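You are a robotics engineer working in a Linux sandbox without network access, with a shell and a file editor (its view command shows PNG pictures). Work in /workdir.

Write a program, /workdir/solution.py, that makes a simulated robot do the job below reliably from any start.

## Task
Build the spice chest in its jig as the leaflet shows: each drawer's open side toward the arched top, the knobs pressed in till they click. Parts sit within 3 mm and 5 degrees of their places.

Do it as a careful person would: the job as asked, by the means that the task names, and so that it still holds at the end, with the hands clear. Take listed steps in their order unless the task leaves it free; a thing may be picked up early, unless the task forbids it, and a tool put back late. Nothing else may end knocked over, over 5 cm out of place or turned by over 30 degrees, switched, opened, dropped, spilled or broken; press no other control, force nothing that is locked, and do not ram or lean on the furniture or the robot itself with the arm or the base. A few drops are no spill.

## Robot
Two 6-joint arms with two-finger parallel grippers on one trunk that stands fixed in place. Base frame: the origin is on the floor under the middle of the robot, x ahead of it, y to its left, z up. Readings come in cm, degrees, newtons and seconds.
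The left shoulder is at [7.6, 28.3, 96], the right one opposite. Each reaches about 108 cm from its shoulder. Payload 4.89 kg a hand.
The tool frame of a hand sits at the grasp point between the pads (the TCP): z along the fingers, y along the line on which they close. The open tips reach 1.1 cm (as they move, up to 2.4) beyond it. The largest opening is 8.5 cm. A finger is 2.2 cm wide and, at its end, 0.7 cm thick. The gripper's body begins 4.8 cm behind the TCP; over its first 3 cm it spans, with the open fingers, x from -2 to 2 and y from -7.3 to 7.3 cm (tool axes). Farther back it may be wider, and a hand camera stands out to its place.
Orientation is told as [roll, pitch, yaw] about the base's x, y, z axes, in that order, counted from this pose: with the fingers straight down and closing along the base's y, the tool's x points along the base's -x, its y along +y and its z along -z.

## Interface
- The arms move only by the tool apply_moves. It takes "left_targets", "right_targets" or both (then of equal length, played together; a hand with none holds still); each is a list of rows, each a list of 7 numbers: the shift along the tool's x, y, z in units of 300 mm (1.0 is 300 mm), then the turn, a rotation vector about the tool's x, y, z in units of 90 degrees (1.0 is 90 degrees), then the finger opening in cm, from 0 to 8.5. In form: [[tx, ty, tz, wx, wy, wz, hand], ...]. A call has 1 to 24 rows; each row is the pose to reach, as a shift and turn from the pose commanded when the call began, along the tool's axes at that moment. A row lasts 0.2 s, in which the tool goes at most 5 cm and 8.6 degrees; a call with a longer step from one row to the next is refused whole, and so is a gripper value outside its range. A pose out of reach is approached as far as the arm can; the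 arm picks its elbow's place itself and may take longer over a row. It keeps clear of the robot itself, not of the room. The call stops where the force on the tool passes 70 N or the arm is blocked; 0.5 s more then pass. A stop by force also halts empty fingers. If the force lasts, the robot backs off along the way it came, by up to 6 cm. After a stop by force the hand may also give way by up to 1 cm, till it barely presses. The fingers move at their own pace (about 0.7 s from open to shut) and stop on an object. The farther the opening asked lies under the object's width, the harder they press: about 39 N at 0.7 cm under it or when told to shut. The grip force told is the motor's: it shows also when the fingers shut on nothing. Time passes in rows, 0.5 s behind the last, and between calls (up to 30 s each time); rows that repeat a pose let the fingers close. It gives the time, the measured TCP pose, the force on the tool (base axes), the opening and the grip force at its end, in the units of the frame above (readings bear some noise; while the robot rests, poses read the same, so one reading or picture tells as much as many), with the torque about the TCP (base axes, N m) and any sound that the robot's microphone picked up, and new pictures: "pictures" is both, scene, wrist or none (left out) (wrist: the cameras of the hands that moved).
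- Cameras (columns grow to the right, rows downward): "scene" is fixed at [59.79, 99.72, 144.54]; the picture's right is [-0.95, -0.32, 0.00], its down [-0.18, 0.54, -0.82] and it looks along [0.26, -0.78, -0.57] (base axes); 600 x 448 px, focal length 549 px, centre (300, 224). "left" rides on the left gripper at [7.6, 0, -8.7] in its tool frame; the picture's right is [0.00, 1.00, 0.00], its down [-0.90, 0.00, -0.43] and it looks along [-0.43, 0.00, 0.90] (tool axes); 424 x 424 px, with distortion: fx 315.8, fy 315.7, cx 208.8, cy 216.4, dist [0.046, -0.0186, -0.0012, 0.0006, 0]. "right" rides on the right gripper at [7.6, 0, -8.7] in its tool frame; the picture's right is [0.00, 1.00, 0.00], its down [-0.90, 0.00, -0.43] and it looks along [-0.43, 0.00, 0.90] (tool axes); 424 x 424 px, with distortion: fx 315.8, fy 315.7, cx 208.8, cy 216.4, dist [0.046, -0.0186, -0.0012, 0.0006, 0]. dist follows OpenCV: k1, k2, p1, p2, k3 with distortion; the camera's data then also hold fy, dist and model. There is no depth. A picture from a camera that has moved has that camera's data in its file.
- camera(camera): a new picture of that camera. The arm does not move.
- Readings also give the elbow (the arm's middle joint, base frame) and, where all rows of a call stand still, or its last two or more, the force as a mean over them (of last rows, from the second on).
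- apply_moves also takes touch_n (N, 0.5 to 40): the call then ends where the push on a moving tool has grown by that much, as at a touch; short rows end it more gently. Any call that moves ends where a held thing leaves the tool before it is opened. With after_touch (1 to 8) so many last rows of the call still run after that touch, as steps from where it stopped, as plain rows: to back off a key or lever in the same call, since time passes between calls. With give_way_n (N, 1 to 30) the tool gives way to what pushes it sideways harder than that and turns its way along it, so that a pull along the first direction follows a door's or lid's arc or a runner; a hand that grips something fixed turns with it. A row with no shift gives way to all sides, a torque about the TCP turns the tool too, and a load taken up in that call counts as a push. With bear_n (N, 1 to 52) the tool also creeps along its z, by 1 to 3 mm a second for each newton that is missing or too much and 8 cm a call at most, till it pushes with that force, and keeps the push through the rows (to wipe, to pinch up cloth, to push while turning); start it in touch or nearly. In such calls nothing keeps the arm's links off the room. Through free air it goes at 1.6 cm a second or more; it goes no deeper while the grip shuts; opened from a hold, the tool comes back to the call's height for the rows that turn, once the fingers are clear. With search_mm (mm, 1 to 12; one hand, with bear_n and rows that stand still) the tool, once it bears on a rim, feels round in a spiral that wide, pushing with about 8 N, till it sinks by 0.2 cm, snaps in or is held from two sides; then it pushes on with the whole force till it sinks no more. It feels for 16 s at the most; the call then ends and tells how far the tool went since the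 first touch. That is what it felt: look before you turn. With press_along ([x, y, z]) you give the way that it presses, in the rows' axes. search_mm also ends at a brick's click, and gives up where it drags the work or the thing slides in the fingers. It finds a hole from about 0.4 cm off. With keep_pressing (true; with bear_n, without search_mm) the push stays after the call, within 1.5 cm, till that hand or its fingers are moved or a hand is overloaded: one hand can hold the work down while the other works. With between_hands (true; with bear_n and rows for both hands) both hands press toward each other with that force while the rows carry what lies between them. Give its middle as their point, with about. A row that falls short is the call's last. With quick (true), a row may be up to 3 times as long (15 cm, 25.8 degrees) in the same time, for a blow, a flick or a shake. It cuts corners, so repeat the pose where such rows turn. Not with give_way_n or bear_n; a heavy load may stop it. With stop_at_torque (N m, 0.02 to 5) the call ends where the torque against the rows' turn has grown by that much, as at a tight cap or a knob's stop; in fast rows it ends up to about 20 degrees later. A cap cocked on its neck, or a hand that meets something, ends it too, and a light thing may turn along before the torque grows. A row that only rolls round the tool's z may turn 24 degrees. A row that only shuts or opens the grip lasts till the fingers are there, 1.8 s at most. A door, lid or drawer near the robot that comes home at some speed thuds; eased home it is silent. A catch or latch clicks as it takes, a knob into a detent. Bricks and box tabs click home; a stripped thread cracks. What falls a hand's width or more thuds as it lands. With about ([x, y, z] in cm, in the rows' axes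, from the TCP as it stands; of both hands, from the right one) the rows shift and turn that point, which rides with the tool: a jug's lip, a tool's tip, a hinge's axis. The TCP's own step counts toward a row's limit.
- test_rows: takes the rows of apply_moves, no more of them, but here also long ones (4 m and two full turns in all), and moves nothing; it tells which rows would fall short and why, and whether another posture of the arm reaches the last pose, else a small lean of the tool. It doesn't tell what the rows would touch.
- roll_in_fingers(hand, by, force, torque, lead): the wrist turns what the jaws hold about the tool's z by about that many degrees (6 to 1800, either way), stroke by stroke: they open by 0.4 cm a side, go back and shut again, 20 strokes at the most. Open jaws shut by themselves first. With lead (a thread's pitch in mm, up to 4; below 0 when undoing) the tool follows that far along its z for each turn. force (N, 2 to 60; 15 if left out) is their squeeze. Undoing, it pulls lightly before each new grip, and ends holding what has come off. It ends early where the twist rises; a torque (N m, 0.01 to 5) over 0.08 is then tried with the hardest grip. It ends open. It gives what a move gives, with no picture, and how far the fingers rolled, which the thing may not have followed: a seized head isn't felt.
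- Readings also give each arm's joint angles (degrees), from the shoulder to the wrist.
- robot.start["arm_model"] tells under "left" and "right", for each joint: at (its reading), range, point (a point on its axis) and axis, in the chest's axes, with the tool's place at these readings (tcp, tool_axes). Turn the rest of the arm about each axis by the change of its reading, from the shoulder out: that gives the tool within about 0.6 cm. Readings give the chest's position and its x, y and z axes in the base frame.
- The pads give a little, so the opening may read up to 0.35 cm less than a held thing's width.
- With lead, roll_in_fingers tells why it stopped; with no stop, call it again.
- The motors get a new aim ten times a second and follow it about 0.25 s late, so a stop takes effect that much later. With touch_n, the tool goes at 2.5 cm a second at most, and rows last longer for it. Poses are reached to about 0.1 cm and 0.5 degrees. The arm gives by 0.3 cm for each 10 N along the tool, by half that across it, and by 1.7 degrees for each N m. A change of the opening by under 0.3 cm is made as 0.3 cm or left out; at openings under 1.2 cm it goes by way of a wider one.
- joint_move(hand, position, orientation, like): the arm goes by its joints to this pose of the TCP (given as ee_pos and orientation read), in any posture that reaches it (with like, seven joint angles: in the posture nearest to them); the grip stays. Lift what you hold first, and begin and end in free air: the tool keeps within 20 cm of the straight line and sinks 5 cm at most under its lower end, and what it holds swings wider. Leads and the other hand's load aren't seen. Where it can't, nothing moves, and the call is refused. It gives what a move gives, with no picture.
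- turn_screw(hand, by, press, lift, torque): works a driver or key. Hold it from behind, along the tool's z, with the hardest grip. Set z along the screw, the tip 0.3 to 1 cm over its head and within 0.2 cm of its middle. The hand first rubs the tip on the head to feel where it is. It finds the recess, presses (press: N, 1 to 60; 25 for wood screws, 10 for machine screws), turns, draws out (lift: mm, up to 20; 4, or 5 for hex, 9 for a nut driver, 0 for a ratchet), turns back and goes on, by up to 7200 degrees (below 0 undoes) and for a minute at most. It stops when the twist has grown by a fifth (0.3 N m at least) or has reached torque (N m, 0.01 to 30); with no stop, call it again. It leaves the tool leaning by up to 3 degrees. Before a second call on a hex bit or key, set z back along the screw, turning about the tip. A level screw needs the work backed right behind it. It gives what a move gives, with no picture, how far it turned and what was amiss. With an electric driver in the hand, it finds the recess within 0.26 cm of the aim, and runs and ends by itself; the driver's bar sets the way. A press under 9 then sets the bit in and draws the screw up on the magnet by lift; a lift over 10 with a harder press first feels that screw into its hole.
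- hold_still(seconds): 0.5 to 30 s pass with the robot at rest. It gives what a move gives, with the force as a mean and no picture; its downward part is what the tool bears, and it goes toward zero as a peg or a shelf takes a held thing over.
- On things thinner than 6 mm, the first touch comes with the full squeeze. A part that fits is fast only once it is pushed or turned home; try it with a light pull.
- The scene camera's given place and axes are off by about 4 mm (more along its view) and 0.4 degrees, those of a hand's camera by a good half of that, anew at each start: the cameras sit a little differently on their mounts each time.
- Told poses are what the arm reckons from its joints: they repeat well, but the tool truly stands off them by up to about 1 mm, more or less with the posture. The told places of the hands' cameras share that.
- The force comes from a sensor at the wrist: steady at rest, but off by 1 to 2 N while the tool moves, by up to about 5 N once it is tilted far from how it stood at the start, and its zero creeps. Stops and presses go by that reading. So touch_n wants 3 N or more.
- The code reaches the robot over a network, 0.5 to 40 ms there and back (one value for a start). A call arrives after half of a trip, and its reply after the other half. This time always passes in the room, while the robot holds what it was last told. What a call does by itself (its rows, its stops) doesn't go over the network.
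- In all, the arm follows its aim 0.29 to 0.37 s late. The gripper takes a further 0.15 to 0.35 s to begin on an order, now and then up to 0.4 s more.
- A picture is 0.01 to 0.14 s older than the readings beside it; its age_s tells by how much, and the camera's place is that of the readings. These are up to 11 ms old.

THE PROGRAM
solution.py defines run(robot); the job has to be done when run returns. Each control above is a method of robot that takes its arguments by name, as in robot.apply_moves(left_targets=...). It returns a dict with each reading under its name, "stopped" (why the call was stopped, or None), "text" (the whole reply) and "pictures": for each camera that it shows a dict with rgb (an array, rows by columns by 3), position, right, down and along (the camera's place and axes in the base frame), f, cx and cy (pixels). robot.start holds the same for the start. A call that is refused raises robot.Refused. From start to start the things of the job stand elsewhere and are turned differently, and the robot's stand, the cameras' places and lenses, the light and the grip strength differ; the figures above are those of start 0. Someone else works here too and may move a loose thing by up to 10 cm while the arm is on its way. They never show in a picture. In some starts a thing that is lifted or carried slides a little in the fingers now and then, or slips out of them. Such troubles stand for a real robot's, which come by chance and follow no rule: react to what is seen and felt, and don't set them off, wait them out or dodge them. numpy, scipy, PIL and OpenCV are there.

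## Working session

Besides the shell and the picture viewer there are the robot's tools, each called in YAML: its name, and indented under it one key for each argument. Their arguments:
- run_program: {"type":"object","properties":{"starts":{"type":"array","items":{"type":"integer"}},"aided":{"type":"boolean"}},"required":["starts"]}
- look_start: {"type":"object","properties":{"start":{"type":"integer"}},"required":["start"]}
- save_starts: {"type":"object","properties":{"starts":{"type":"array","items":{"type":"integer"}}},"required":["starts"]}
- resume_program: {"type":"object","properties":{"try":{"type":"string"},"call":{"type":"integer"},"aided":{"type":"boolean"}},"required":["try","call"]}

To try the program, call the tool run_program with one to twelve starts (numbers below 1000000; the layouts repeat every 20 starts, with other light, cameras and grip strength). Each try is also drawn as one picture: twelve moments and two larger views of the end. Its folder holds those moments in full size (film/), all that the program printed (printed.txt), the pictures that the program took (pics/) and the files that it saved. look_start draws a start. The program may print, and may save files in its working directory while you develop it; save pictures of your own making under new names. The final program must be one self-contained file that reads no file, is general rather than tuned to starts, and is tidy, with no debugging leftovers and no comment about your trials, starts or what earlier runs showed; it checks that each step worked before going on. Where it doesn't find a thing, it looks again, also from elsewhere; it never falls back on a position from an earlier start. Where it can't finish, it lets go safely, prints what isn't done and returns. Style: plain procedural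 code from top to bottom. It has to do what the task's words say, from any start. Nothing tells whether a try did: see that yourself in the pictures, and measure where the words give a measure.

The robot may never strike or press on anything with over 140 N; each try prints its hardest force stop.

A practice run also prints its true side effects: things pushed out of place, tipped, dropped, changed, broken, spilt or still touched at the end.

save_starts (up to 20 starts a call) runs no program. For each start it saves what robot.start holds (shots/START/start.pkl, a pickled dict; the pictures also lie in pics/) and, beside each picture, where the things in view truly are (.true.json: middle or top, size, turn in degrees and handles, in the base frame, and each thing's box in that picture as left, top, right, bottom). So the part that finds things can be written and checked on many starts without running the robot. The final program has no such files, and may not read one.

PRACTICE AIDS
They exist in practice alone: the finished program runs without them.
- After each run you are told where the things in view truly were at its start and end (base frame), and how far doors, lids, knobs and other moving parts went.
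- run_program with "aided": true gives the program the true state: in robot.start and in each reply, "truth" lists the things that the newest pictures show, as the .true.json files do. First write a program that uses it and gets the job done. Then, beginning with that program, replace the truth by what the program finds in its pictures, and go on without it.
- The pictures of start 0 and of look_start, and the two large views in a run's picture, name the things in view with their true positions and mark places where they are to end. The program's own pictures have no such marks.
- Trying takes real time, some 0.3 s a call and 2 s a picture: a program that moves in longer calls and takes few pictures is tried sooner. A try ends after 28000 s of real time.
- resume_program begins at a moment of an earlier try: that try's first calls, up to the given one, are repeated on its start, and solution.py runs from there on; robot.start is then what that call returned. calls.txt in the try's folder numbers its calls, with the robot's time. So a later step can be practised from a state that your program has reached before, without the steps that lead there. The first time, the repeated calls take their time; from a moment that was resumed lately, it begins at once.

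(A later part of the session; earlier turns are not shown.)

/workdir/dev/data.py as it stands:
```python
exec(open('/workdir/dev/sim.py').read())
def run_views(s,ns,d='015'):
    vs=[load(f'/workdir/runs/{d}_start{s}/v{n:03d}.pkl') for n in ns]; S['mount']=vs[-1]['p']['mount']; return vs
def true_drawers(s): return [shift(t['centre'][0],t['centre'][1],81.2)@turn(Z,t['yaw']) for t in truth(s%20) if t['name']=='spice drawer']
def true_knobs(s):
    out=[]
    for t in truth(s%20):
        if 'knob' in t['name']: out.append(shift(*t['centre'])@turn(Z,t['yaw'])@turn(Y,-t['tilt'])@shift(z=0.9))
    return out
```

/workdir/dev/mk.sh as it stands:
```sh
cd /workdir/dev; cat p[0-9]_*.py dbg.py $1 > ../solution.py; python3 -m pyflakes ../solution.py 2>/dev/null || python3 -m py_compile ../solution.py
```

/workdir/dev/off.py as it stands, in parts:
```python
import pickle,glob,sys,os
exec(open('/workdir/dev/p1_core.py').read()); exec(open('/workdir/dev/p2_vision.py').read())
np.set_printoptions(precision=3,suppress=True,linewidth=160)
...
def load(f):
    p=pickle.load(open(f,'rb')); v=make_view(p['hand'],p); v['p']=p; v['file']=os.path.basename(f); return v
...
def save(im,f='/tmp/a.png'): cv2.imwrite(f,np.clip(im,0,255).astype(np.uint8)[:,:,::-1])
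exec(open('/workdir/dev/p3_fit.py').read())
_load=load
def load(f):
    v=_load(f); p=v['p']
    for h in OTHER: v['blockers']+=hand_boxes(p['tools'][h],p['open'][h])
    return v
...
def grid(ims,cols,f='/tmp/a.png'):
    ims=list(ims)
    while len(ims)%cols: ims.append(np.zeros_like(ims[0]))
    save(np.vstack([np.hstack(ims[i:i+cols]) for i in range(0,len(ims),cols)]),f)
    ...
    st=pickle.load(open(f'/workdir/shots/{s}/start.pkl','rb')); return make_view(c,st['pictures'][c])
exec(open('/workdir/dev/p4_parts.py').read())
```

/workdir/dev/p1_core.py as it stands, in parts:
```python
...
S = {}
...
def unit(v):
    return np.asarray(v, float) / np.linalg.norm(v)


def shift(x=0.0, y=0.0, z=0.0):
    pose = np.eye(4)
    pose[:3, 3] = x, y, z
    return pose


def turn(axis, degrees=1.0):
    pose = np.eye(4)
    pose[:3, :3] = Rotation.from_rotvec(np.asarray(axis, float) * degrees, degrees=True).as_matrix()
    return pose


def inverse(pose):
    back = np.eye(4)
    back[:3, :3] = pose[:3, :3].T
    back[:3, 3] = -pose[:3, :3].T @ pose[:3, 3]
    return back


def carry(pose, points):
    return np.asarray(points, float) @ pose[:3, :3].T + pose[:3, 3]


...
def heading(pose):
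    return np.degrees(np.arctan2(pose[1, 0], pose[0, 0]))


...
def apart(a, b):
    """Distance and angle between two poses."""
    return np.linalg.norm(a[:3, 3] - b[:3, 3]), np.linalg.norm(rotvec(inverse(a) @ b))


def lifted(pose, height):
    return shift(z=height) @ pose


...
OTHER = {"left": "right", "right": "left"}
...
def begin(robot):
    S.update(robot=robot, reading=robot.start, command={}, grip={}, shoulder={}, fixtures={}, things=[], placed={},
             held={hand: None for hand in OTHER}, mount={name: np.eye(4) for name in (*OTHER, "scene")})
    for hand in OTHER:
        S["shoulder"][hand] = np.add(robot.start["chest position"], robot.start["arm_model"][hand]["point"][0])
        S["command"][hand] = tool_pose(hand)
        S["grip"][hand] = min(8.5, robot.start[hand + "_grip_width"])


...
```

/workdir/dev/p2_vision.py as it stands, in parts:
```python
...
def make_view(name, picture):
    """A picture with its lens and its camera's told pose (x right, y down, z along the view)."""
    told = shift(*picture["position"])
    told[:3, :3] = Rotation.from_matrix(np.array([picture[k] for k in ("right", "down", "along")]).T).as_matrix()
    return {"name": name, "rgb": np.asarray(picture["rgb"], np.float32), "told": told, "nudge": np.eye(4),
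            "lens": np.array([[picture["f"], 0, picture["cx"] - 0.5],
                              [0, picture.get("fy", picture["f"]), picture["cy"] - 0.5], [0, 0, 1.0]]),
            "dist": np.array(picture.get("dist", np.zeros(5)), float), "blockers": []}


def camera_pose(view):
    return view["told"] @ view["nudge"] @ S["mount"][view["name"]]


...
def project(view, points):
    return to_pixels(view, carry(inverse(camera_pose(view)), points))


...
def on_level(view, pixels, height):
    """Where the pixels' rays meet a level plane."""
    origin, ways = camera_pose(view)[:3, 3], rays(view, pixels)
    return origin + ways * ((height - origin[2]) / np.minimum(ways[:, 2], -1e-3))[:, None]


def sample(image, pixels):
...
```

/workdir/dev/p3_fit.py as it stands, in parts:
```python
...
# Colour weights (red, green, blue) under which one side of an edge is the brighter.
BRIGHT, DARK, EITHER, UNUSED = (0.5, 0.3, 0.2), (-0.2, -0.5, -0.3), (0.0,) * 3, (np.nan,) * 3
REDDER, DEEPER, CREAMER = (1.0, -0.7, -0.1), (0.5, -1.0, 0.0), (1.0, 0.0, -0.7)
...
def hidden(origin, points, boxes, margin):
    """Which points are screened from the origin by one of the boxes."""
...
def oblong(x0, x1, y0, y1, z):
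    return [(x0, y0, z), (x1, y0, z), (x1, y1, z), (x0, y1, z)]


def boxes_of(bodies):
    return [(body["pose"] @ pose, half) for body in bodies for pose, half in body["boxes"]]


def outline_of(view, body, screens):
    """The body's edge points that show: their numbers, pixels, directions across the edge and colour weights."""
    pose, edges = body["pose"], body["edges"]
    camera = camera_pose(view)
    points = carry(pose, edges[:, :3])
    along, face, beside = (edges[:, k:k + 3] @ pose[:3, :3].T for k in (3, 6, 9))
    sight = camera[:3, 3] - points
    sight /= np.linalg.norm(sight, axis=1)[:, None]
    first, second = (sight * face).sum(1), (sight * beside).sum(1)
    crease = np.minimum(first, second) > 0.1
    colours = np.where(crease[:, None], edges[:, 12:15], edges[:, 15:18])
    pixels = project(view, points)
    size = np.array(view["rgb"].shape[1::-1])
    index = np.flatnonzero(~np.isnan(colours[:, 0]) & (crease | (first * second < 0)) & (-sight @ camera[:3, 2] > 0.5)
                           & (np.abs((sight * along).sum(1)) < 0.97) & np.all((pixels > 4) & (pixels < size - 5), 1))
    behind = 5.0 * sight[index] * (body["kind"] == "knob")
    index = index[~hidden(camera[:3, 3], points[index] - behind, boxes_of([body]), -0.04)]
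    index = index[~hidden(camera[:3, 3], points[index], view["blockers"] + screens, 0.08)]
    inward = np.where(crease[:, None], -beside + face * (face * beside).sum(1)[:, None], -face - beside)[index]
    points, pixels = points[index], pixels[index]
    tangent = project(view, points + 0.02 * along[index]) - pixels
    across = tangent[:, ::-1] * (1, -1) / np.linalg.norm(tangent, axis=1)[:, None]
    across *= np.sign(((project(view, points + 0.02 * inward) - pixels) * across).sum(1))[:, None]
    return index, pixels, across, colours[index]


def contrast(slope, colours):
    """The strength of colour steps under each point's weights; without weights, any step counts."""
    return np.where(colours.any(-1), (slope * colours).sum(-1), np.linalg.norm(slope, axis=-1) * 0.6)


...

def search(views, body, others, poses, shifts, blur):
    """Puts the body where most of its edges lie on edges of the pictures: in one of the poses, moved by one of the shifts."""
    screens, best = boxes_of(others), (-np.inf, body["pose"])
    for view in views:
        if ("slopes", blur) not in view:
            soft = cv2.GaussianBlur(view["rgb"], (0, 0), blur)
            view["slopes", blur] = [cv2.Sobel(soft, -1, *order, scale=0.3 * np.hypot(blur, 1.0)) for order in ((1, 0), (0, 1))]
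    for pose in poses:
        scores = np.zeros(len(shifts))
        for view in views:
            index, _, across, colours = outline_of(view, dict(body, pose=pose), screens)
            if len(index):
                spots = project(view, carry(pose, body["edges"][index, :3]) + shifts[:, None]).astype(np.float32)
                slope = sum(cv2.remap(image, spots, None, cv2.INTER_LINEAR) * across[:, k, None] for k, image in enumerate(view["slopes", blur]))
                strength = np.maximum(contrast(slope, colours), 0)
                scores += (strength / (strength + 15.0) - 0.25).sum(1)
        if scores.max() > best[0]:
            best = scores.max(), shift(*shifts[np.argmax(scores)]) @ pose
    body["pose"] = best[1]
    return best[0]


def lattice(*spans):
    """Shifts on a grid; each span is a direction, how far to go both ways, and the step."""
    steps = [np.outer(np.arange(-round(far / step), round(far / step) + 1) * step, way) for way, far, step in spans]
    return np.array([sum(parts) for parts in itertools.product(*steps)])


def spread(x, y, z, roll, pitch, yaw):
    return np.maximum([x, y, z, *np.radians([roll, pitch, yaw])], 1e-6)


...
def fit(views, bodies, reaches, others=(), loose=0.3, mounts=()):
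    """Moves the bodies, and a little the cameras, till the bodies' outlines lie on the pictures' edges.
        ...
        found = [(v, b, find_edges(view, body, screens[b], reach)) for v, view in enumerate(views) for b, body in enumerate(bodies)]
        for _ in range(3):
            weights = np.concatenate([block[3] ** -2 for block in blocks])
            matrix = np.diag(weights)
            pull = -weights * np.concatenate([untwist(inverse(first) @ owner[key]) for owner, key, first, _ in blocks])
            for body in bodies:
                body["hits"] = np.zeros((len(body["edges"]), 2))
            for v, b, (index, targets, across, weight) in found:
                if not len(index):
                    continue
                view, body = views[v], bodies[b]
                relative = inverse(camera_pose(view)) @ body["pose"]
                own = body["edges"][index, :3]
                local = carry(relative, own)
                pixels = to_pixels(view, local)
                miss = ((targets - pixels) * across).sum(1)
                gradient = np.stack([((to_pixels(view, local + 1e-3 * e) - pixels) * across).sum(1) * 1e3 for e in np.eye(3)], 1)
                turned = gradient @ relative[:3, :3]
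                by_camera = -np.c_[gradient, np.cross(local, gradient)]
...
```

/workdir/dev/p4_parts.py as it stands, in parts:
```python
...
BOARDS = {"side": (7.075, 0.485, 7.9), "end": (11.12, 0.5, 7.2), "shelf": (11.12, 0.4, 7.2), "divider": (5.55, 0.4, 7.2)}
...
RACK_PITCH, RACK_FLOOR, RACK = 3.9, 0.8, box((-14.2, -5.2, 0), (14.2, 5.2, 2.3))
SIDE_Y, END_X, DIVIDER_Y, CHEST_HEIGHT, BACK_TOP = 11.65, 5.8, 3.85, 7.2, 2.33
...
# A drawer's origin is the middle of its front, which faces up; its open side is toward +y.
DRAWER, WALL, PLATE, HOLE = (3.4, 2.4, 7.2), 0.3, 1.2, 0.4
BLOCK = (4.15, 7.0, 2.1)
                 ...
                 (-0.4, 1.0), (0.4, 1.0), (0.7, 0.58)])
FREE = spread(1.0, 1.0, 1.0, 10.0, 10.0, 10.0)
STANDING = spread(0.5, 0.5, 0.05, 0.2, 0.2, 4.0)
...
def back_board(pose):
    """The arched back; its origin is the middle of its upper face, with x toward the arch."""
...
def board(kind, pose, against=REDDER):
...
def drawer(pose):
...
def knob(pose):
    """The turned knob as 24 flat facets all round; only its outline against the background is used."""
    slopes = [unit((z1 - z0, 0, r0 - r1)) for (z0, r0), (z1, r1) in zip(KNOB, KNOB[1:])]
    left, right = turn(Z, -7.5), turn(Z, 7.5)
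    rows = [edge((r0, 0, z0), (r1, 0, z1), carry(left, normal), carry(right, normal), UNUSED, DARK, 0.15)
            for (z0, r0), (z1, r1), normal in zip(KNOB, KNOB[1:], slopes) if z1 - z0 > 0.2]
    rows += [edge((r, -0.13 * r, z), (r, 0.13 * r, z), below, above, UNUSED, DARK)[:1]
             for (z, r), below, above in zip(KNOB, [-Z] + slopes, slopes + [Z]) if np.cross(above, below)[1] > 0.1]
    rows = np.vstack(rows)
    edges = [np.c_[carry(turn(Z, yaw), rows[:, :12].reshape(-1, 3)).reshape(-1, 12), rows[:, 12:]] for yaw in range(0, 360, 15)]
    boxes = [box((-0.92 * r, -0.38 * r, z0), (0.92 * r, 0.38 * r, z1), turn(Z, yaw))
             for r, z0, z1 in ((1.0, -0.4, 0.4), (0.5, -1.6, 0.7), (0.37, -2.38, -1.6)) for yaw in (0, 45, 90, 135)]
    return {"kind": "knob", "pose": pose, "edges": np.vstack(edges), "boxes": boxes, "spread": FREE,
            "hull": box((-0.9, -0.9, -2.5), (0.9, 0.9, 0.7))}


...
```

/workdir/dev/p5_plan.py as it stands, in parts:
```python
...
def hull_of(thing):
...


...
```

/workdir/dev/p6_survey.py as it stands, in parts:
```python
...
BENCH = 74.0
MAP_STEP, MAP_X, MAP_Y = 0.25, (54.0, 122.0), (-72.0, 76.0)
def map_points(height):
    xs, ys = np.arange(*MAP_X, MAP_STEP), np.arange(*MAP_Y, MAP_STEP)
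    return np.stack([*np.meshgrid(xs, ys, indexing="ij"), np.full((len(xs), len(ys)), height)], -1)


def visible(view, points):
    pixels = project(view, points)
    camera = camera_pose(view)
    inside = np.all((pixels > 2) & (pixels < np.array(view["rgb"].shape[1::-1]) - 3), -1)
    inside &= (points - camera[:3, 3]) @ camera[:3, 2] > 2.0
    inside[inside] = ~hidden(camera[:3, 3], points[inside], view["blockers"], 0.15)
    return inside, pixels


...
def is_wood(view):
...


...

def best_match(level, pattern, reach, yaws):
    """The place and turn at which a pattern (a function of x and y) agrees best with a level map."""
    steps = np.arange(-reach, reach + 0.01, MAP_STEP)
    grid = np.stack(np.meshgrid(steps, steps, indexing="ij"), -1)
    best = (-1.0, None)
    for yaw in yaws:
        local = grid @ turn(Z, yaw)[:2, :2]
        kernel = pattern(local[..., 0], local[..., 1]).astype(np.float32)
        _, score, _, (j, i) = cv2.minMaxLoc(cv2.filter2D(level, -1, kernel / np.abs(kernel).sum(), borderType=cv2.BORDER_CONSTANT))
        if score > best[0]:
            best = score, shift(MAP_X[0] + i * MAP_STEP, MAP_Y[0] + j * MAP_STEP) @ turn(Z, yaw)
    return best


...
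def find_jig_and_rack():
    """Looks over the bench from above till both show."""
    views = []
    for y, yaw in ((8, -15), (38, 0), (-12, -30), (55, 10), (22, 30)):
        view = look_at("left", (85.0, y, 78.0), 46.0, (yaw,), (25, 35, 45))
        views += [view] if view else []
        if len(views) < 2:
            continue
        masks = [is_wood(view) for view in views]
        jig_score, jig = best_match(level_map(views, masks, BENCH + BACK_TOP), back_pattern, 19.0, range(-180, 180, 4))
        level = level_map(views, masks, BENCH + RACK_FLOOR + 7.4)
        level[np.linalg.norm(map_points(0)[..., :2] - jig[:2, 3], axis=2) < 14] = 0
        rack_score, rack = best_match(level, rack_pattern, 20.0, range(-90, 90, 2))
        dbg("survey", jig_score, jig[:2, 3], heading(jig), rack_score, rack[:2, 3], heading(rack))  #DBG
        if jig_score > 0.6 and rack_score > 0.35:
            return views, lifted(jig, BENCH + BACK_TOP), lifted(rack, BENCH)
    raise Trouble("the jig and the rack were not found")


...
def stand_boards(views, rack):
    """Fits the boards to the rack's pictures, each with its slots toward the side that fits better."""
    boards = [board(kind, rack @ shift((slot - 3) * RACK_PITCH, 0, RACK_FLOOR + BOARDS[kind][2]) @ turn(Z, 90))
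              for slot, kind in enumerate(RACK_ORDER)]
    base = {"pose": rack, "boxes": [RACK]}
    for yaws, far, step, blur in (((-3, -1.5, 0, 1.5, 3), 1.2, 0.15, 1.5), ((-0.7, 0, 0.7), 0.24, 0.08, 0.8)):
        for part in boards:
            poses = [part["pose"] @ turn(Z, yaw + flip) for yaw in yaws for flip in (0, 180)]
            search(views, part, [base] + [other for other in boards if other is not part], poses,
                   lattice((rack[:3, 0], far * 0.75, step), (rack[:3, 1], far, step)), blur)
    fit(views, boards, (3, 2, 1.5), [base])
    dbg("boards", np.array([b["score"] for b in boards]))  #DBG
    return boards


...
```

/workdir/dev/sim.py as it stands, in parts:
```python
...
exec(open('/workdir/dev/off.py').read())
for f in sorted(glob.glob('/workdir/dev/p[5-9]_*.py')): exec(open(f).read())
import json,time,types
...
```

View /tmp/a.png

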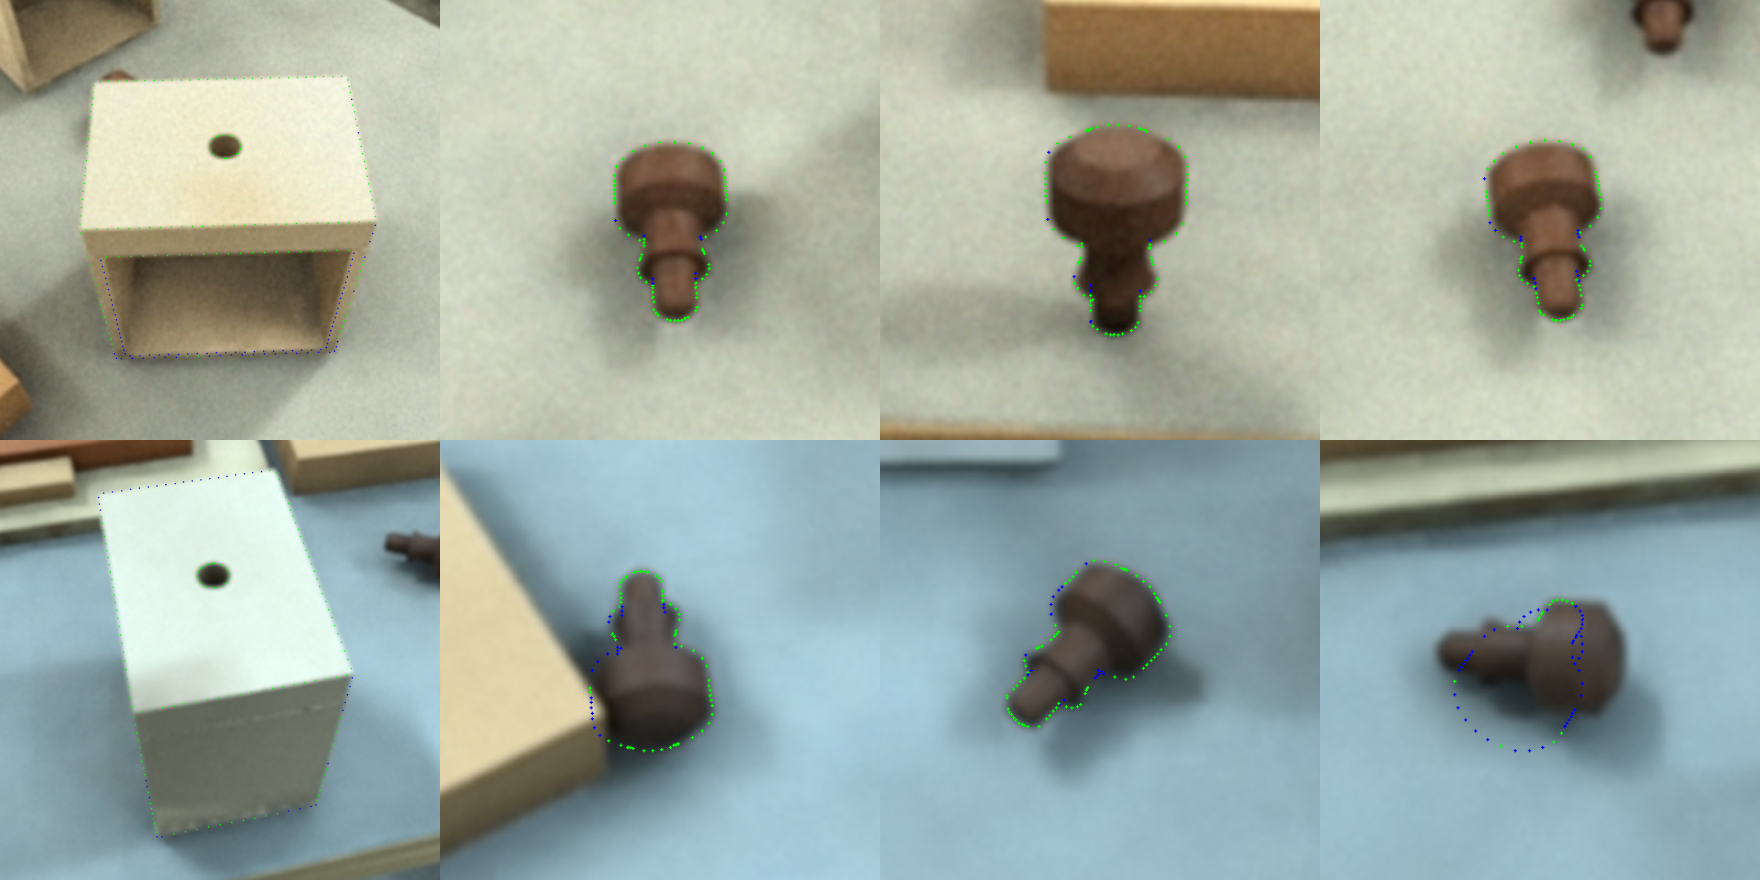

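```bash
cd /workdir/dev; python3 - <<'E'
s=open('p4_parts.py').read()
s=s.replace("(3.4, 2.4, 7.2), 0.3, 1.2, 0.4","(3.4, 2.4, 7.2), 0.35, 1.2, 0.4").replace('''"boxes": boxes, "spread": FREE,''','''"boxes": boxes, "spread": LYING,''')
s=s.replace("FREE = spread(1.0, 1.0, 1.0, 10.0, 10.0, 10.0)","LYING = spread(0.5, 0.5, 0.5, 10.0, 10.0, 0.01)")
open('p4_parts.py','w').write(s)
s=open('p3_fit.py').read()
s=s.replace("(-0.2, -0.5, -0.3)","(0.0, -0.6, -0.4)")
open('p3_fit.py','w').write(s)
s=open('p6_survey.py').read()
a=s.index('def visible('); b=s.index('def best_match(')
new='''def visible(view, points, screens=()):
    pixels = project(view, points)
    camera = camera_pose(view)
    inside = np.all((pixels > 2) & (pixels < np.array(view["rgb"].shape[1::-1]) - 3), -1)
    inside &= (points - camera[:3, 3]) @ camera[:3, 2] > 2.0
    inside[inside] = ~hidden(camera[:3, 3], points[inside], [*view["blockers"], *screens], 0.15)
    return inside, pixels


def tints(view):
    """The picture's colours as multiples of the bench top's colour, which is the commonest one on the bench."""
    if "tints" not in view:
        rgb = cv2.GaussianBlur(view["rgb"], (0, 0), 0.7) + 4.0
        coarse = cv2.blur(rgb, (4, 4))[::4, ::4].reshape(-1, 3)
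        rows, columns = np.mgrid[0:rgb.shape[0]:4, 0:rgb.shape[1]:4]
        spots = on_level(view, np.c_[columns.ravel(), rows.ravel()], BENCH)
        coarse = coarse[(spots[:, 0] > 60) & (spots[:, 0] < 104) & (coarse[:, 1] > 75) & (coarse[:, 0] < 1.25 * coarse[:, 1])]
        hues = np.log(coarse[:, ::2] / coarse[:, 1:2])
        for hue in hues[::40]:
            alike = np.linalg.norm(hues - hue, axis=1) < 0.03
            if alike.sum() > S["bench"][view["name"]][0]:
                S["bench"][view["name"]] = alike.sum(), np.median(coarse[alike], 0)
        view["tints"] = rgb / S["bench"][view["name"]][1]
    return view["tints"]


def shows(view, kind):
    """Where the picture has the colour of this kind of thing."""
    red, green, blue = np.moveaxis(tints(view), 2, 0)
    if kind == "drawer":
        return ((red > 1.14 * blue) | (view["rgb"][..., 1] > 238)) & (red < 1.23 * green)
    if kind == "knob":
        return (green < 0.64) & (red > 1.23 * green) & (red < 1.56 * green)
    if kind == "block":
        return (green > 0.6) & (red > 1.2 * green) & (red < 1.45 * green)
    return (red > 1.55 * green) & (red > 0.6)


def level_map(views, kind, height, screens=()):
    """1 where all pictures that see a spot of a level plane show the kind's colour there, else -1; 0 where unseen."""
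    points = map_points(height)
    level = np.full(points.shape[:2], 2.0, np.float32)
    for view in views:
        seen, pixels = visible(view, points, screens)
        level[seen] = np.minimum(level[seen], 2 * sample(shows(view, kind).astype(np.float32), pixels[seen]) - 1)
    return level * (level < 2)


'''
s=s[:a]+new+s[b:]
s=s.replace('''        masks = [is_wood(view) for view in views]
''','').replace("level_map(views, masks, BENCH + BACK_TOP)",'level_map(views, "back", BENCH + BACK_TOP)').replace("level_map(views, masks, BENCH + RACK_FLOOR + 7.4)",'level_map(views, "side", BENCH + RACK_FLOOR + 7.4)')
open('p6_survey.py','w').write(s)
s=open('p1_core.py').read()
s=s.replace('''mount={name: np.eye(4) for name in (*OTHER, "scene")})''','''mount={hand: np.eye(4) for hand in OTHER},
             bench={hand: (0, np.full(3, 170.0)) for hand in OTHER})''')
open('p1_core.py','w').write(s)
s=open('data.py').read()
s=s.replace("S['mount']=vs[-1]['p']['mount']; return vs","S['mount']=vs[-1]['p']['mount']; S['bench']={h:(0,np.full(3,170.)) for h in OTHER}; return vs")
open('data.py','w').write(s)
E
cat > /tmp/t.py <<'E'
exec(open('/workdir/dev/data.py').read())
ims=[]
for s in (3,17,9):
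    vs=run_views(s,(14,15,16,17)); t=time.time()
    row=[level_map(vs,k,h)[:,:380] for k,h in (('drawer',81.2),('knob',75),('block',76.1))]
    print(S['bench'],time.time()-t)
    ims+=[np.repeat(cv2.resize((r[::-1,::-1]*110+128),None,fx=1.3,fy=1.3)[...,None],3,2) for r in row]
grid(ims,3)
E
python3 /tmp/t.py
```

```text
{'left': (0, array([170., 170., 170.])), 'right': (np.int64(4927), array([196.346, 200.759, 181.795], dtype=float32))} 1.1520540714263916
{'left': (0, array([170., 170., 170.])), 'right': (np.int64(4323), array([191.463, 200.755, 191.754], dtype=float32))} 1.0106303691864014
{'left': (0, array([170., 170., 170.])), 'right': (np.int64(4810), array([169.467, 205.855, 219.592], dtype=float32))} 1.0810208320617676
```

View /tmp/a.png

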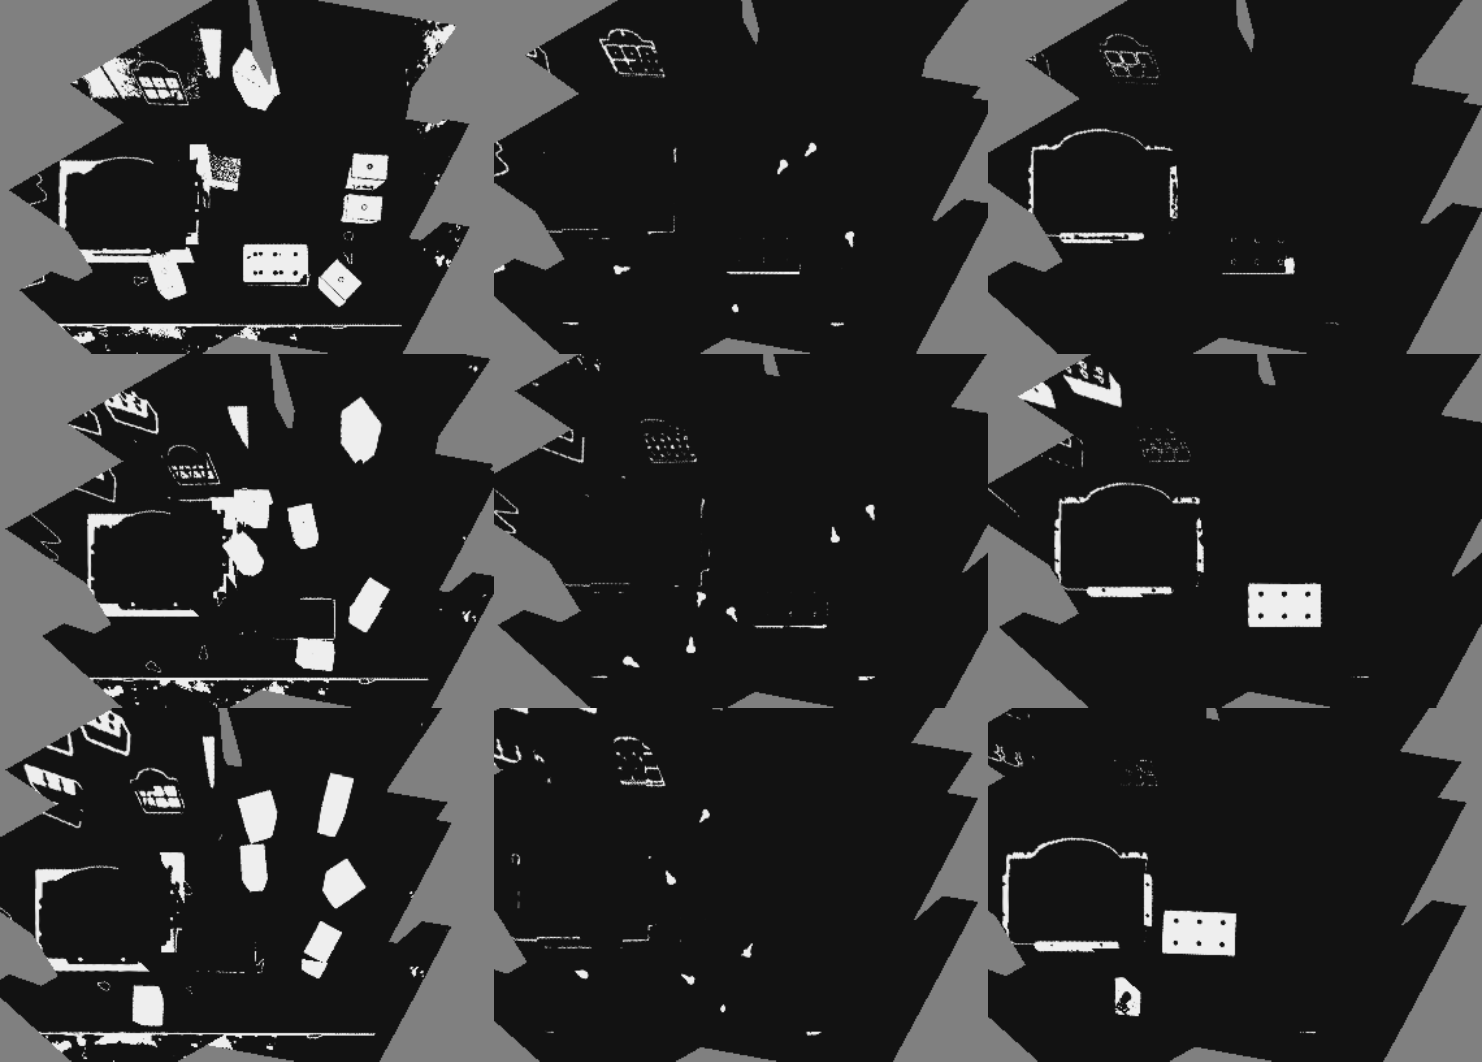

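```bash
cd /workdir/dev; python3 - <<'E'
s=open('p3_fit.py').read()
a=s.index('def search('); b=s.index('def lattice(')
new='''def slopes(view, point, grain):
    """The picture's change of colour along its rows and columns, blurred by about that many cm at the point."""
    blur = np.clip(np.round(1.4 * grain * view["lens"][0, 0] / np.linalg.norm(point - view["told"][:3, 3])) / 2, 0.5, 6.0)
    if blur not in view["slopes"]:
        soft = cv2.GaussianBlur(view["rgb"], (0, 0), blur)
        view["slopes"][blur] = [cv2.Sobel(soft, -1, *order, scale=0.3 * np.hypot(blur, 1.0)) for order in ((1, 0), (0, 1))]
    return view["slopes"][blur]


def search(views, body, others, poses, spans, grain):
    """Puts the body where most of its edges lie on edges of the pictures, and returns each pose's best score.

    Each of the poses is tried on a grid of that grain, which reaches out both ways along each of the spans.
    """
    steps = [np.outer(np.arange(-count, count + 1) * grain, unit(span)) for span in spans for count in [round(np.linalg.norm(span) / grain)]]
    shifts = np.array([sum(parts) for parts in itertools.product(*steps)])
    screens, scores = boxes_of(others), np.zeros((len(poses), len(shifts)))
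    for view in views:
        images = slopes(view, poses[0][:3, 3], grain)
        for pose, row in zip(poses, scores):
            index, _, across, colours = outline_of(view, dict(body, pose=pose), screens)
            if len(index):
                spots = project(view, carry(pose, body["edges"][index, :3]) + shifts[:, None]).astype(np.float32)
                slope = sum(cv2.remap(image, spots, None, cv2.INTER_LINEAR) * across[:, k, None] for k, image in enumerate(images))
                strength = np.maximum(contrast(slope, colours), 0)
                row += (strength / (strength + 15.0) - 0.25).sum(1)
    best, where = np.unravel_index(np.argmax(scores), scores.shape)
    body["pose"] = shift(*shifts[where]) @ poses[best]
    return scores.max(1)


'''
c=s.index('def spread(')
s=s[:a]+new+s[c:]
s=s.replace('''    index = index[~hidden(camera[:3, 3], points[index] - behind''','''    if not len(index):
        return index, np.zeros((0, 2)), np.zeros((0, 2)), np.zeros((0, 3))
    index = index[~hidden(camera[:3, 3], points[index] - behind''')
open('p3_fit.py','w').write(s)
s=open('p2_vision.py').read()
s=s.replace('''"blockers": []}''','''"blockers": [], "slopes": {}}''')
open('p2_vision.py','w').write(s)
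s=open('p6_survey.py').read()
s=s.replace('''    for yaws, far, step, blur in (((-3, -1.5, 0, 1.5, 3), 1.2, 0.15, 1.5), ((-0.7, 0, 0.7), 0.24, 0.08, 0.8)):''','''    for yaws, far, grain in (((-3, -1.5, 0, 1.5, 3), 1.2, 0.18), ((-0.7, 0, 0.7), 0.27, 0.09)):''')
s=s.replace('''poses,
                   lattice((rack[:3, 0], far * 0.75, step), (rack[:3, 1], far, step)), blur)''','''poses, (0.75 * far * rack[:3, 0], far * rack[:3, 1]), grain)''')
s=s.replace('''        return ((red > 1.14 * blue) | (view["rgb"][..., 1] > 238)) & (red < 1.23 * green)''','''        return ((red > 1.14 * blue) | (green * S["bench"][view["name"]][1][1] > 232)) & (red < 1.23 * green) & (green < 1.3 * blue)''')
s=s.replace('''(green > 0.6) & (red > 1.2 * green) & (red < 1.45 * green)''','''(green > 0.6) & (green > 1.18 * blue) & (red < 1.45 * green)''')
s=s.replace('''def level_map(views, kind, height, screens=()):''','''def level_map(views, kind, height, screens=()):''')
s=s.replace('''np.full((len(xs), len(ys)), height)], -1)''','''np.zeros((len(xs), len(ys))) + height], -1)''')
open('p6_survey.py','w').write(s)
E
cat > p6b_loose.py <<'E'
# ---------------------------------------------------------------- finding loose parts

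KIT = {"block": 1, "drawer": 6, "knob": 6}


def make(kind, pose):
    return board(kind, pose) if kind in BOARDS else {"drawer": drawer, "knob": knob, "block": block}[kind](pose)


def rests(kind):
    """The ways in which a part lies on level ground, in groups of one height, the usual one first."""
    if kind == "knob":
        return [(1.2, [shift(z=1.0) @ turn(Y, 90), shift(z=1.07) @ turn(Y, 74), shift(z=2.5), shift(z=0.7) @ turn(Y, 180)])]
    if kind == "block":
        return [(BLOCK[2], [shift(z=BLOCK[2])])]
    if kind == "drawer":
        x, y, z = DRAWER[0], DRAWER[1], DRAWER[2] / 2
        groups = ((z, [np.eye(4), turn(X, 180)]), (y, [turn(X, 90), turn(X, -90)]), (x, [turn(Y, 90), turn(Y, -90)]))
        return [(2 * half, [shift(z=half) @ way @ shift(z=z) for way in ways]) for half, ways in groups]
    _, half, height = BOARDS[kind]
    return [(2 * half, [shift(z=half) @ turn(X, way) @ shift(z=height / 2) for way in (90, -90)])]


def loose(kind=None):
    return [thing for thing in S["things"] if "place" not in thing and kind in (None, thing["kind"])]


def ground(points, things):
    """The height of whatever lies under these points: the bench, a level fixture or one of the things."""
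    heights = np.full(points.shape[:-1], BENCH)
    for pose, half in [*S["fixtures"].values(), *map(hull_of, things)]:
        if pose[2, 2] > 0.999:
            over = np.all(np.abs(carry(inverse(pose), points)[..., :2]) < half[:2], -1)
            heights[over] = np.maximum(heights[over], pose[2, 3] + half[2])
    return heights


def around(thing):
    """All else that may screen the thing from a camera."""
    fixtures = {"pose": np.eye(4), "boxes": [b for name, b in S["fixtures"].items() if name in ("leaflet", "rack")]}
    return [fixtures, S["back"]] + [other if other["kind"] in BOARDS else dict(other, boxes=[other["hull"]])
                                    for other in S["things"] if other is not thing]


def spun(thing, degrees):
    """The thing's pose turned about the upright through its middle, or through a knob's head."""
    pivot = shift(*(thing["pose"] if thing["kind"] == "knob" else hull_of(thing)[0])[:3, 3])
    return pivot @ turn(Z, degrees) @ inverse(pivot) @ thing["pose"]


def refit(views, thing, far=0.6, turns=(-8, -4, 0, 4, 8)):
    """Fits a loose thing to the pictures near where it is thought to be. Returns whether it is there."""
    others = around(thing)
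    search(views, thing, others, [spun(thing, degrees) for degrees in turns], (far * X, far * Y), 0.15)
    thing["spread"] = LYING if thing["kind"] == "knob" else spread(0.5, 0.5, 0.5, 4.0, 4.0, 4.0) if len(views) > 1 else STANDING
    fit(views, [thing], (3, 2, 1.5), others)
    return thing["score"] > 0.55 and thing["seen"] > 40


def find_loose(views, kind):
    """Adds the things of this kind that show in the pictures and are not known yet."""
    radius, far, grain, yaws = {"knob": (0.8, 0.8, 0.2, range(0, 360, 15)), "drawer": (2.2, 2.4, 0.4, range(0, 180, 10))}.get(
        kind, (3.2, 4.0, 0.5, range(0, 180, 4)))
    points = map_points(0.0)
    floor = ground(points, [thing for thing in S["things"] if "place" in thing or thing["kind"] == "block"])
    screens = [S["fixtures"]["leaflet"]] + [hull_of(thing) for thing in S["things"] if thing["kind"] != kind]
    size = 2 * round(radius / MAP_STEP) + 1
    disc = cv2.getStructuringElement(cv2.MORPH_ELLIPSE, (size, size)).astype(np.float32)
    for height, ways in rests(kind):
        level = level_map(views, kind, floor + height, screens) * (points[..., 0] > 60)
        level = cv2.GaussianBlur(cv2.filter2D(level, -1, disc / disc.sum()), (0, 0), radius)
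        for _ in range(16):
            for known in S["things"]:
                middle, half = hull_of(known)
                if known["kind"] == kind or kind == "drawer":
                    over = np.abs(carry(inverse(middle), points + middle[2, 3] * Z)) - half
                    level[np.all(over < 0.6 * radius, -1)] = -1
            i, j = np.unravel_index(np.argmax(level), level.shape)
            if level[i, j] < 0.0 or sum(thing["kind"] == kind for thing in S["things"]) >= KIT[kind]:
                break
            level[np.linalg.norm(points - points[i, j], axis=2) < 1.4 * radius] = -1
            spot = shift(*points[i, j, :2], floor[i, j])
            seeing = [view for view in views if visible(view, lifted(spot, height)[None, :3, 3])[0][0]]
            thing = make(kind, spot)
            others = around(thing)
            poses = [spot @ turn(Z, yaw) @ way for way in ways[:None if kind == "knob" else 1] for yaw in yaws[:1 if kind == "knob" and abs(way[2, 2]) > 0.9 else None]]
            search(seeing, thing, others, poses, (far * X, far * Y), grain)
            if kind != "knob":
                base = thing["pose"] @ inverse(ways[0])
                search(seeing, thing, others, [base @ turn(Z, flip + yaw) @ way for way in ways for flip in (0, 180) for yaw in (-3, 0, 3)], (0.3 * X, 0.3 * Y), 0.15)
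            found = refit(seeing, thing, 0.15, (0,))
            dbg("find", kind, found, thing["score"], thing["seen"], len(seeing), thing["pose"][:3, 3], heading(thing["pose"]), thing["pose"][2, 2])  #DBG
            if found:
                S["things"].append(thing)
E
sed -i 's/p\[5-9\]_\*.py/p[5-9]*_*.py/' sim.py; sed -i 's/p\[0-9\]_\*.py/p[0-9]*_*.py/' mk.sh; ls p[0-9]*_*.py
cat > /tmp/t.py <<'E'
exec(open('/workdir/dev/data.py').read())
LOG=[]
def dbg(*a): LOG.append(a)
for s in (3,14,17,9,12,16):
    st=pickle.load(open(f'/workdir/runs/015_start{s}/state_survey.pkl','rb')); S.update(st); del S['fixtures']['unseen']
    S['back']=back_board(S['back']['pose']); S['things']=[board(t['kind'],t['pose']) for t in S['things']]
    vs=run_views(s,(14,15,16,17)); t=time.time(); LOG.clear()
    for k in KIT: find_loose(vs,k)
    print(s,'%.0fs'%(time.time()-t),{k:len(loose(k)) for k in KIT},'rejected',[(a[1][0],round(a[3],2),int(a[4])) for a in LOG if not a[2]])
    for k,T in (('drawer',true_drawers(s)),('knob',true_knobs(s))):
        o=[]
        for b in loose(k):
            p=min(T,key=lambda p:apart(p,b['pose'])[0]); d,a=apart(p,b['pose'])
            if k=='knob': a=np.degrees(np.arccos(np.clip(p[:3,2]@b['pose'][:3,2],-1,1)))
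            o.append('%.2f/%d '%(b['score'],b['seen'])+('d%.2f a%.0f'%(d,a) if d<3 else 'z%.2f %.2f'%(b['pose'][2,3],b['pose'][2,2])))
        print('   ',' | '.join(o))
E
python3 /tmp/t.py
```

```text
p1_core.py
p2_vision.py
p3_fit.py
p4_parts.py
p5_plan.py
p6_survey.py
p6b_loose.py
p7_boards.py
3 7s {'block': 1, 'drawer': 6, 'knob': 6} rejected [('d', np.float64(0.19), 234), ('k', np.float64(0.31), 172), ('k', np.float64(0.0), 0), ('k', np.float64(0.0), 0)]
    0.73/210 d0.15 a180 | 0.94/171 d0.17 a0 | 0.84/258 d0.13 a0 | 0.85/514 d0.15 a1 | 0.79/549 d0.12 a1 | 0.76/507 d0.14 a0
    0.97/173 z75.01 0.32 | 0.95/84 z74.67 0.24 | 0.93/263 d0.25 a2 | 0.89/262 d0.21 a2 | 0.72/54 z74.76 0.16 | 0.59/73 z75.16 -0.01
14 8s {'block': 1, 'drawer': 6, 'knob': 6} rejected []
    0.91/550 d0.19 a1 | 0.79/473 d0.14 a0 | 0.93/221 d0.29 a0 | 0.96/510 d0.30 a1 | 0.83/218 d0.25 a0 | 1.00/214 d0.31 a0
    0.79/313 d0.30 a4 | 0.80/325 z75.12 0.29 | 0.98/173 z74.95 -0.02 | 0.89/176 d0.34 a6 | 0.96/349 z75.07 0.34 | 0.89/98 d0.24 a3
17 7s {'block': 1, 'drawer': 6, 'knob': 6} rejected []
    1.00/221 d0.26 a0 | 0.89/401 d0.17 a1 | 0.85/394 d0.12 a0 | 0.92/551 d0.19 a0 | 0.85/212 d0.16 a0 | 0.96/534 d0.19 a180
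    0.92/91 z74.69 0.02 | 0.97/92 z74.78 0.08 | 0.98/250 z75.00 0.30 | 0.97/255 d0.35 a2 | 0.96/254 d0.28 a2 | 0.98/172 d0.24 a1
9 8s {'block': 1, 'drawer': 6, 'knob': 6} rejected [('k', np.float64(0.7), 23)]
    0.95/395 d0.07 a1 | 0.92/577 d0.04 a1 | 0.71/259 d0.10 a0 | 0.93/376 d0.16 a179 | 0.91/338 d0.11 a180 | 0.99/550 d0.16 a180
    0.82/71 d1.21 a93 | 0.77/164 d0.15 a5 | 0.69/275 z75.09 0.07 | 0.89/236 z74.98 0.06 | 0.92/180 d0.56 a5 | 0.67/48 d1.68 a81
12 9s {'block': 1, 'drawer': 6, 'knob': 6} rejected [('d', np.float64(0.13), 217), ('d', np.float64(0.08), 149), ('d', np.float64(0.07), 73), ('d', np.float64(0.18), 222), ('d', np.float64(0.18), 213), ('d', np.float64(0.16), 105)]
    1.00/378 d0.28 a1 | 0.99/397 d0.21 a1 | 0.86/256 d0.16 a0 | 0.81/299 d0.20 a1 | 1.00/179 d0.18 a180 | 0.87/654 d0.20 a179
    1.00/90 z74.91 0.10 | 0.98/177 z74.97 0.30 | 0.97/128 d0.18 a2 | 0.97/180 d0.20 a1 | 0.93/346 z75.07 0.31 | 0.97/260 d0.13 a0
16 8s {'block': 1, 'drawer': 6, 'knob': 5} rejected [('d', np.float64(0.38), 237), ('k', np.float64(0.0), 0), ('k', np.float64(0.0), 3), ('k', np.float64(0.75), 4), ('k', np.float64(0.9), 20), ('k', np.float64(0.0), 0), ('k', np.float64(0.0), 0), ('k', np.float64(0.55), 11), ('k', np.float64(0.53), 15), ('k', np.float64(1.0), 1), ('k', np.float64(1.0), 15), ('k', np.float64(0.75), 4)]
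    1.00/481 d0.12 a0 | 0.81/275 d0.06 a0 | 0.84/842 d0.08 a0 | 0.80/536 d0.13 a1 | 0.90/221 d0.13 a0 | 0.97/537 d0.14 a0
    0.96/92 z74.84 0.32 | 0.98/163 d0.10 a1 | 0.91/129 z74.99 -0.04 | 0.97/176 z74.86 0.29 | 0.92/98 d0.09 a2
```

```bash
cd /workdir/dev; cat > /tmp/t.py <<'E'
exec(open('/workdir/dev/data.py').read())
R={1:[],-1:[]}
for s in (3,14,17,9,12,16):
    vs=run_views(s,range(14,28)); D=[drawer(p) for p in true_drawers(s)]
    for v in vs:
        c=camera_pose(v)[:3,3]
        for d in D:
            b=dict(d); oth=[o for o in D if o is not d]
            fit([v],[b],(3,2),oth)
            for side in (1,-1):
                P=carry(b['pose'],[[(x,side*2.4,z) for x in np.linspace(-2.4,2.4,9)] for z in (-0.7,-1.7)])
                cos=unit(c-P.mean((0,1)))@(side*b['pose'][:3,1])
                ok,px=visible(v,P,boxes_of(oth)); ok=ok.all(0)
                gap=np.linalg.norm(px[0,4]-px[1,4])
                if cos>0.1 and ok.sum()>3:
                    g=sample(v['rgb'],px[:,ok])[...,2]; R[side].append((cos,gap,np.median(g[1]/g[0])))
for side in R:
    a=np.array(R[side])
    for lo,hi in ((.1,.2),(.2,.3),(.3,.45),(.45,1)):
        m=(a[:,0]>lo)&(a[:,0]<=hi); print(side,lo,m.sum(),np.percentile(a[m,2],(0,5,50,95,100)))
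E
python3 /tmp/t.py
```

```text
1 0.1 13 [0.441 0.461 0.698 0.911 0.931]
1 0.2 13 [0.407 0.416 0.627 0.811 0.845]
1 0.3 9 [0.377 0.381 0.547 0.639 0.644]
1 0.45 22 [0.235 0.317 0.444 0.589 0.674]
-1 0.1 7 [0.949 0.951 0.987 1.039 1.048]
-1 0.2 9 [0.942 0.947 1.028 1.082 1.094]
-1 0.3 11 [0.926 0.929 0.964 1.086 1.1  ]
-1 0.45 24 [0.914 0.929 0.969 1.08  1.092]
```

```bash
cd /workdir/dev; cat > /tmp/t.py <<'E'
exec(open('/workdir/dev/data.py').read())
vs=run_views(12,(4,5,8,9,14)); st=pickle.load(open('/workdir/runs/015_start12/state_survey.pkl','rb')); bp=st['back']['pose']
JIG=[((-10.6,-16,-2.33),(12.5,16,-1.5)),((-9.5,-7,-1.5),(-7.9,7,-0.6)),((-5,12.95,-1.5),(5,14.5,-0.6)),((-5,-14.5,-1.5),(5,-12.95,-0.6)),((7.9,8.8,-1.5),(9.5,12,-0.6)),((7.9,-12,-1.5),(9.5,-8.8,-0.6)),((7.9,-8,-1.5),(12.1,8,0))]
ims=[]
for v in (vs[1],vs[2]):
    im=cv2.resize(v['rgb'],None,fx=2.2,fy=2.2,interpolation=cv2.INTER_CUBIC)
    for lo,hi in JIG:
        px=(project(v,carry(bp,oblong(lo[0],hi[0],lo[1],hi[1],hi[2])))+.5)*2.2-.5
        cv2.polylines(im,[np.round(px*16).astype(np.int32)],True,(0,0,255),1,cv2.LINE_AA,4)
    ims.append(im[::-1,::-1])
grid(ims,2)
E
python3 /tmp/t.py
```

```text
(no output)
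```

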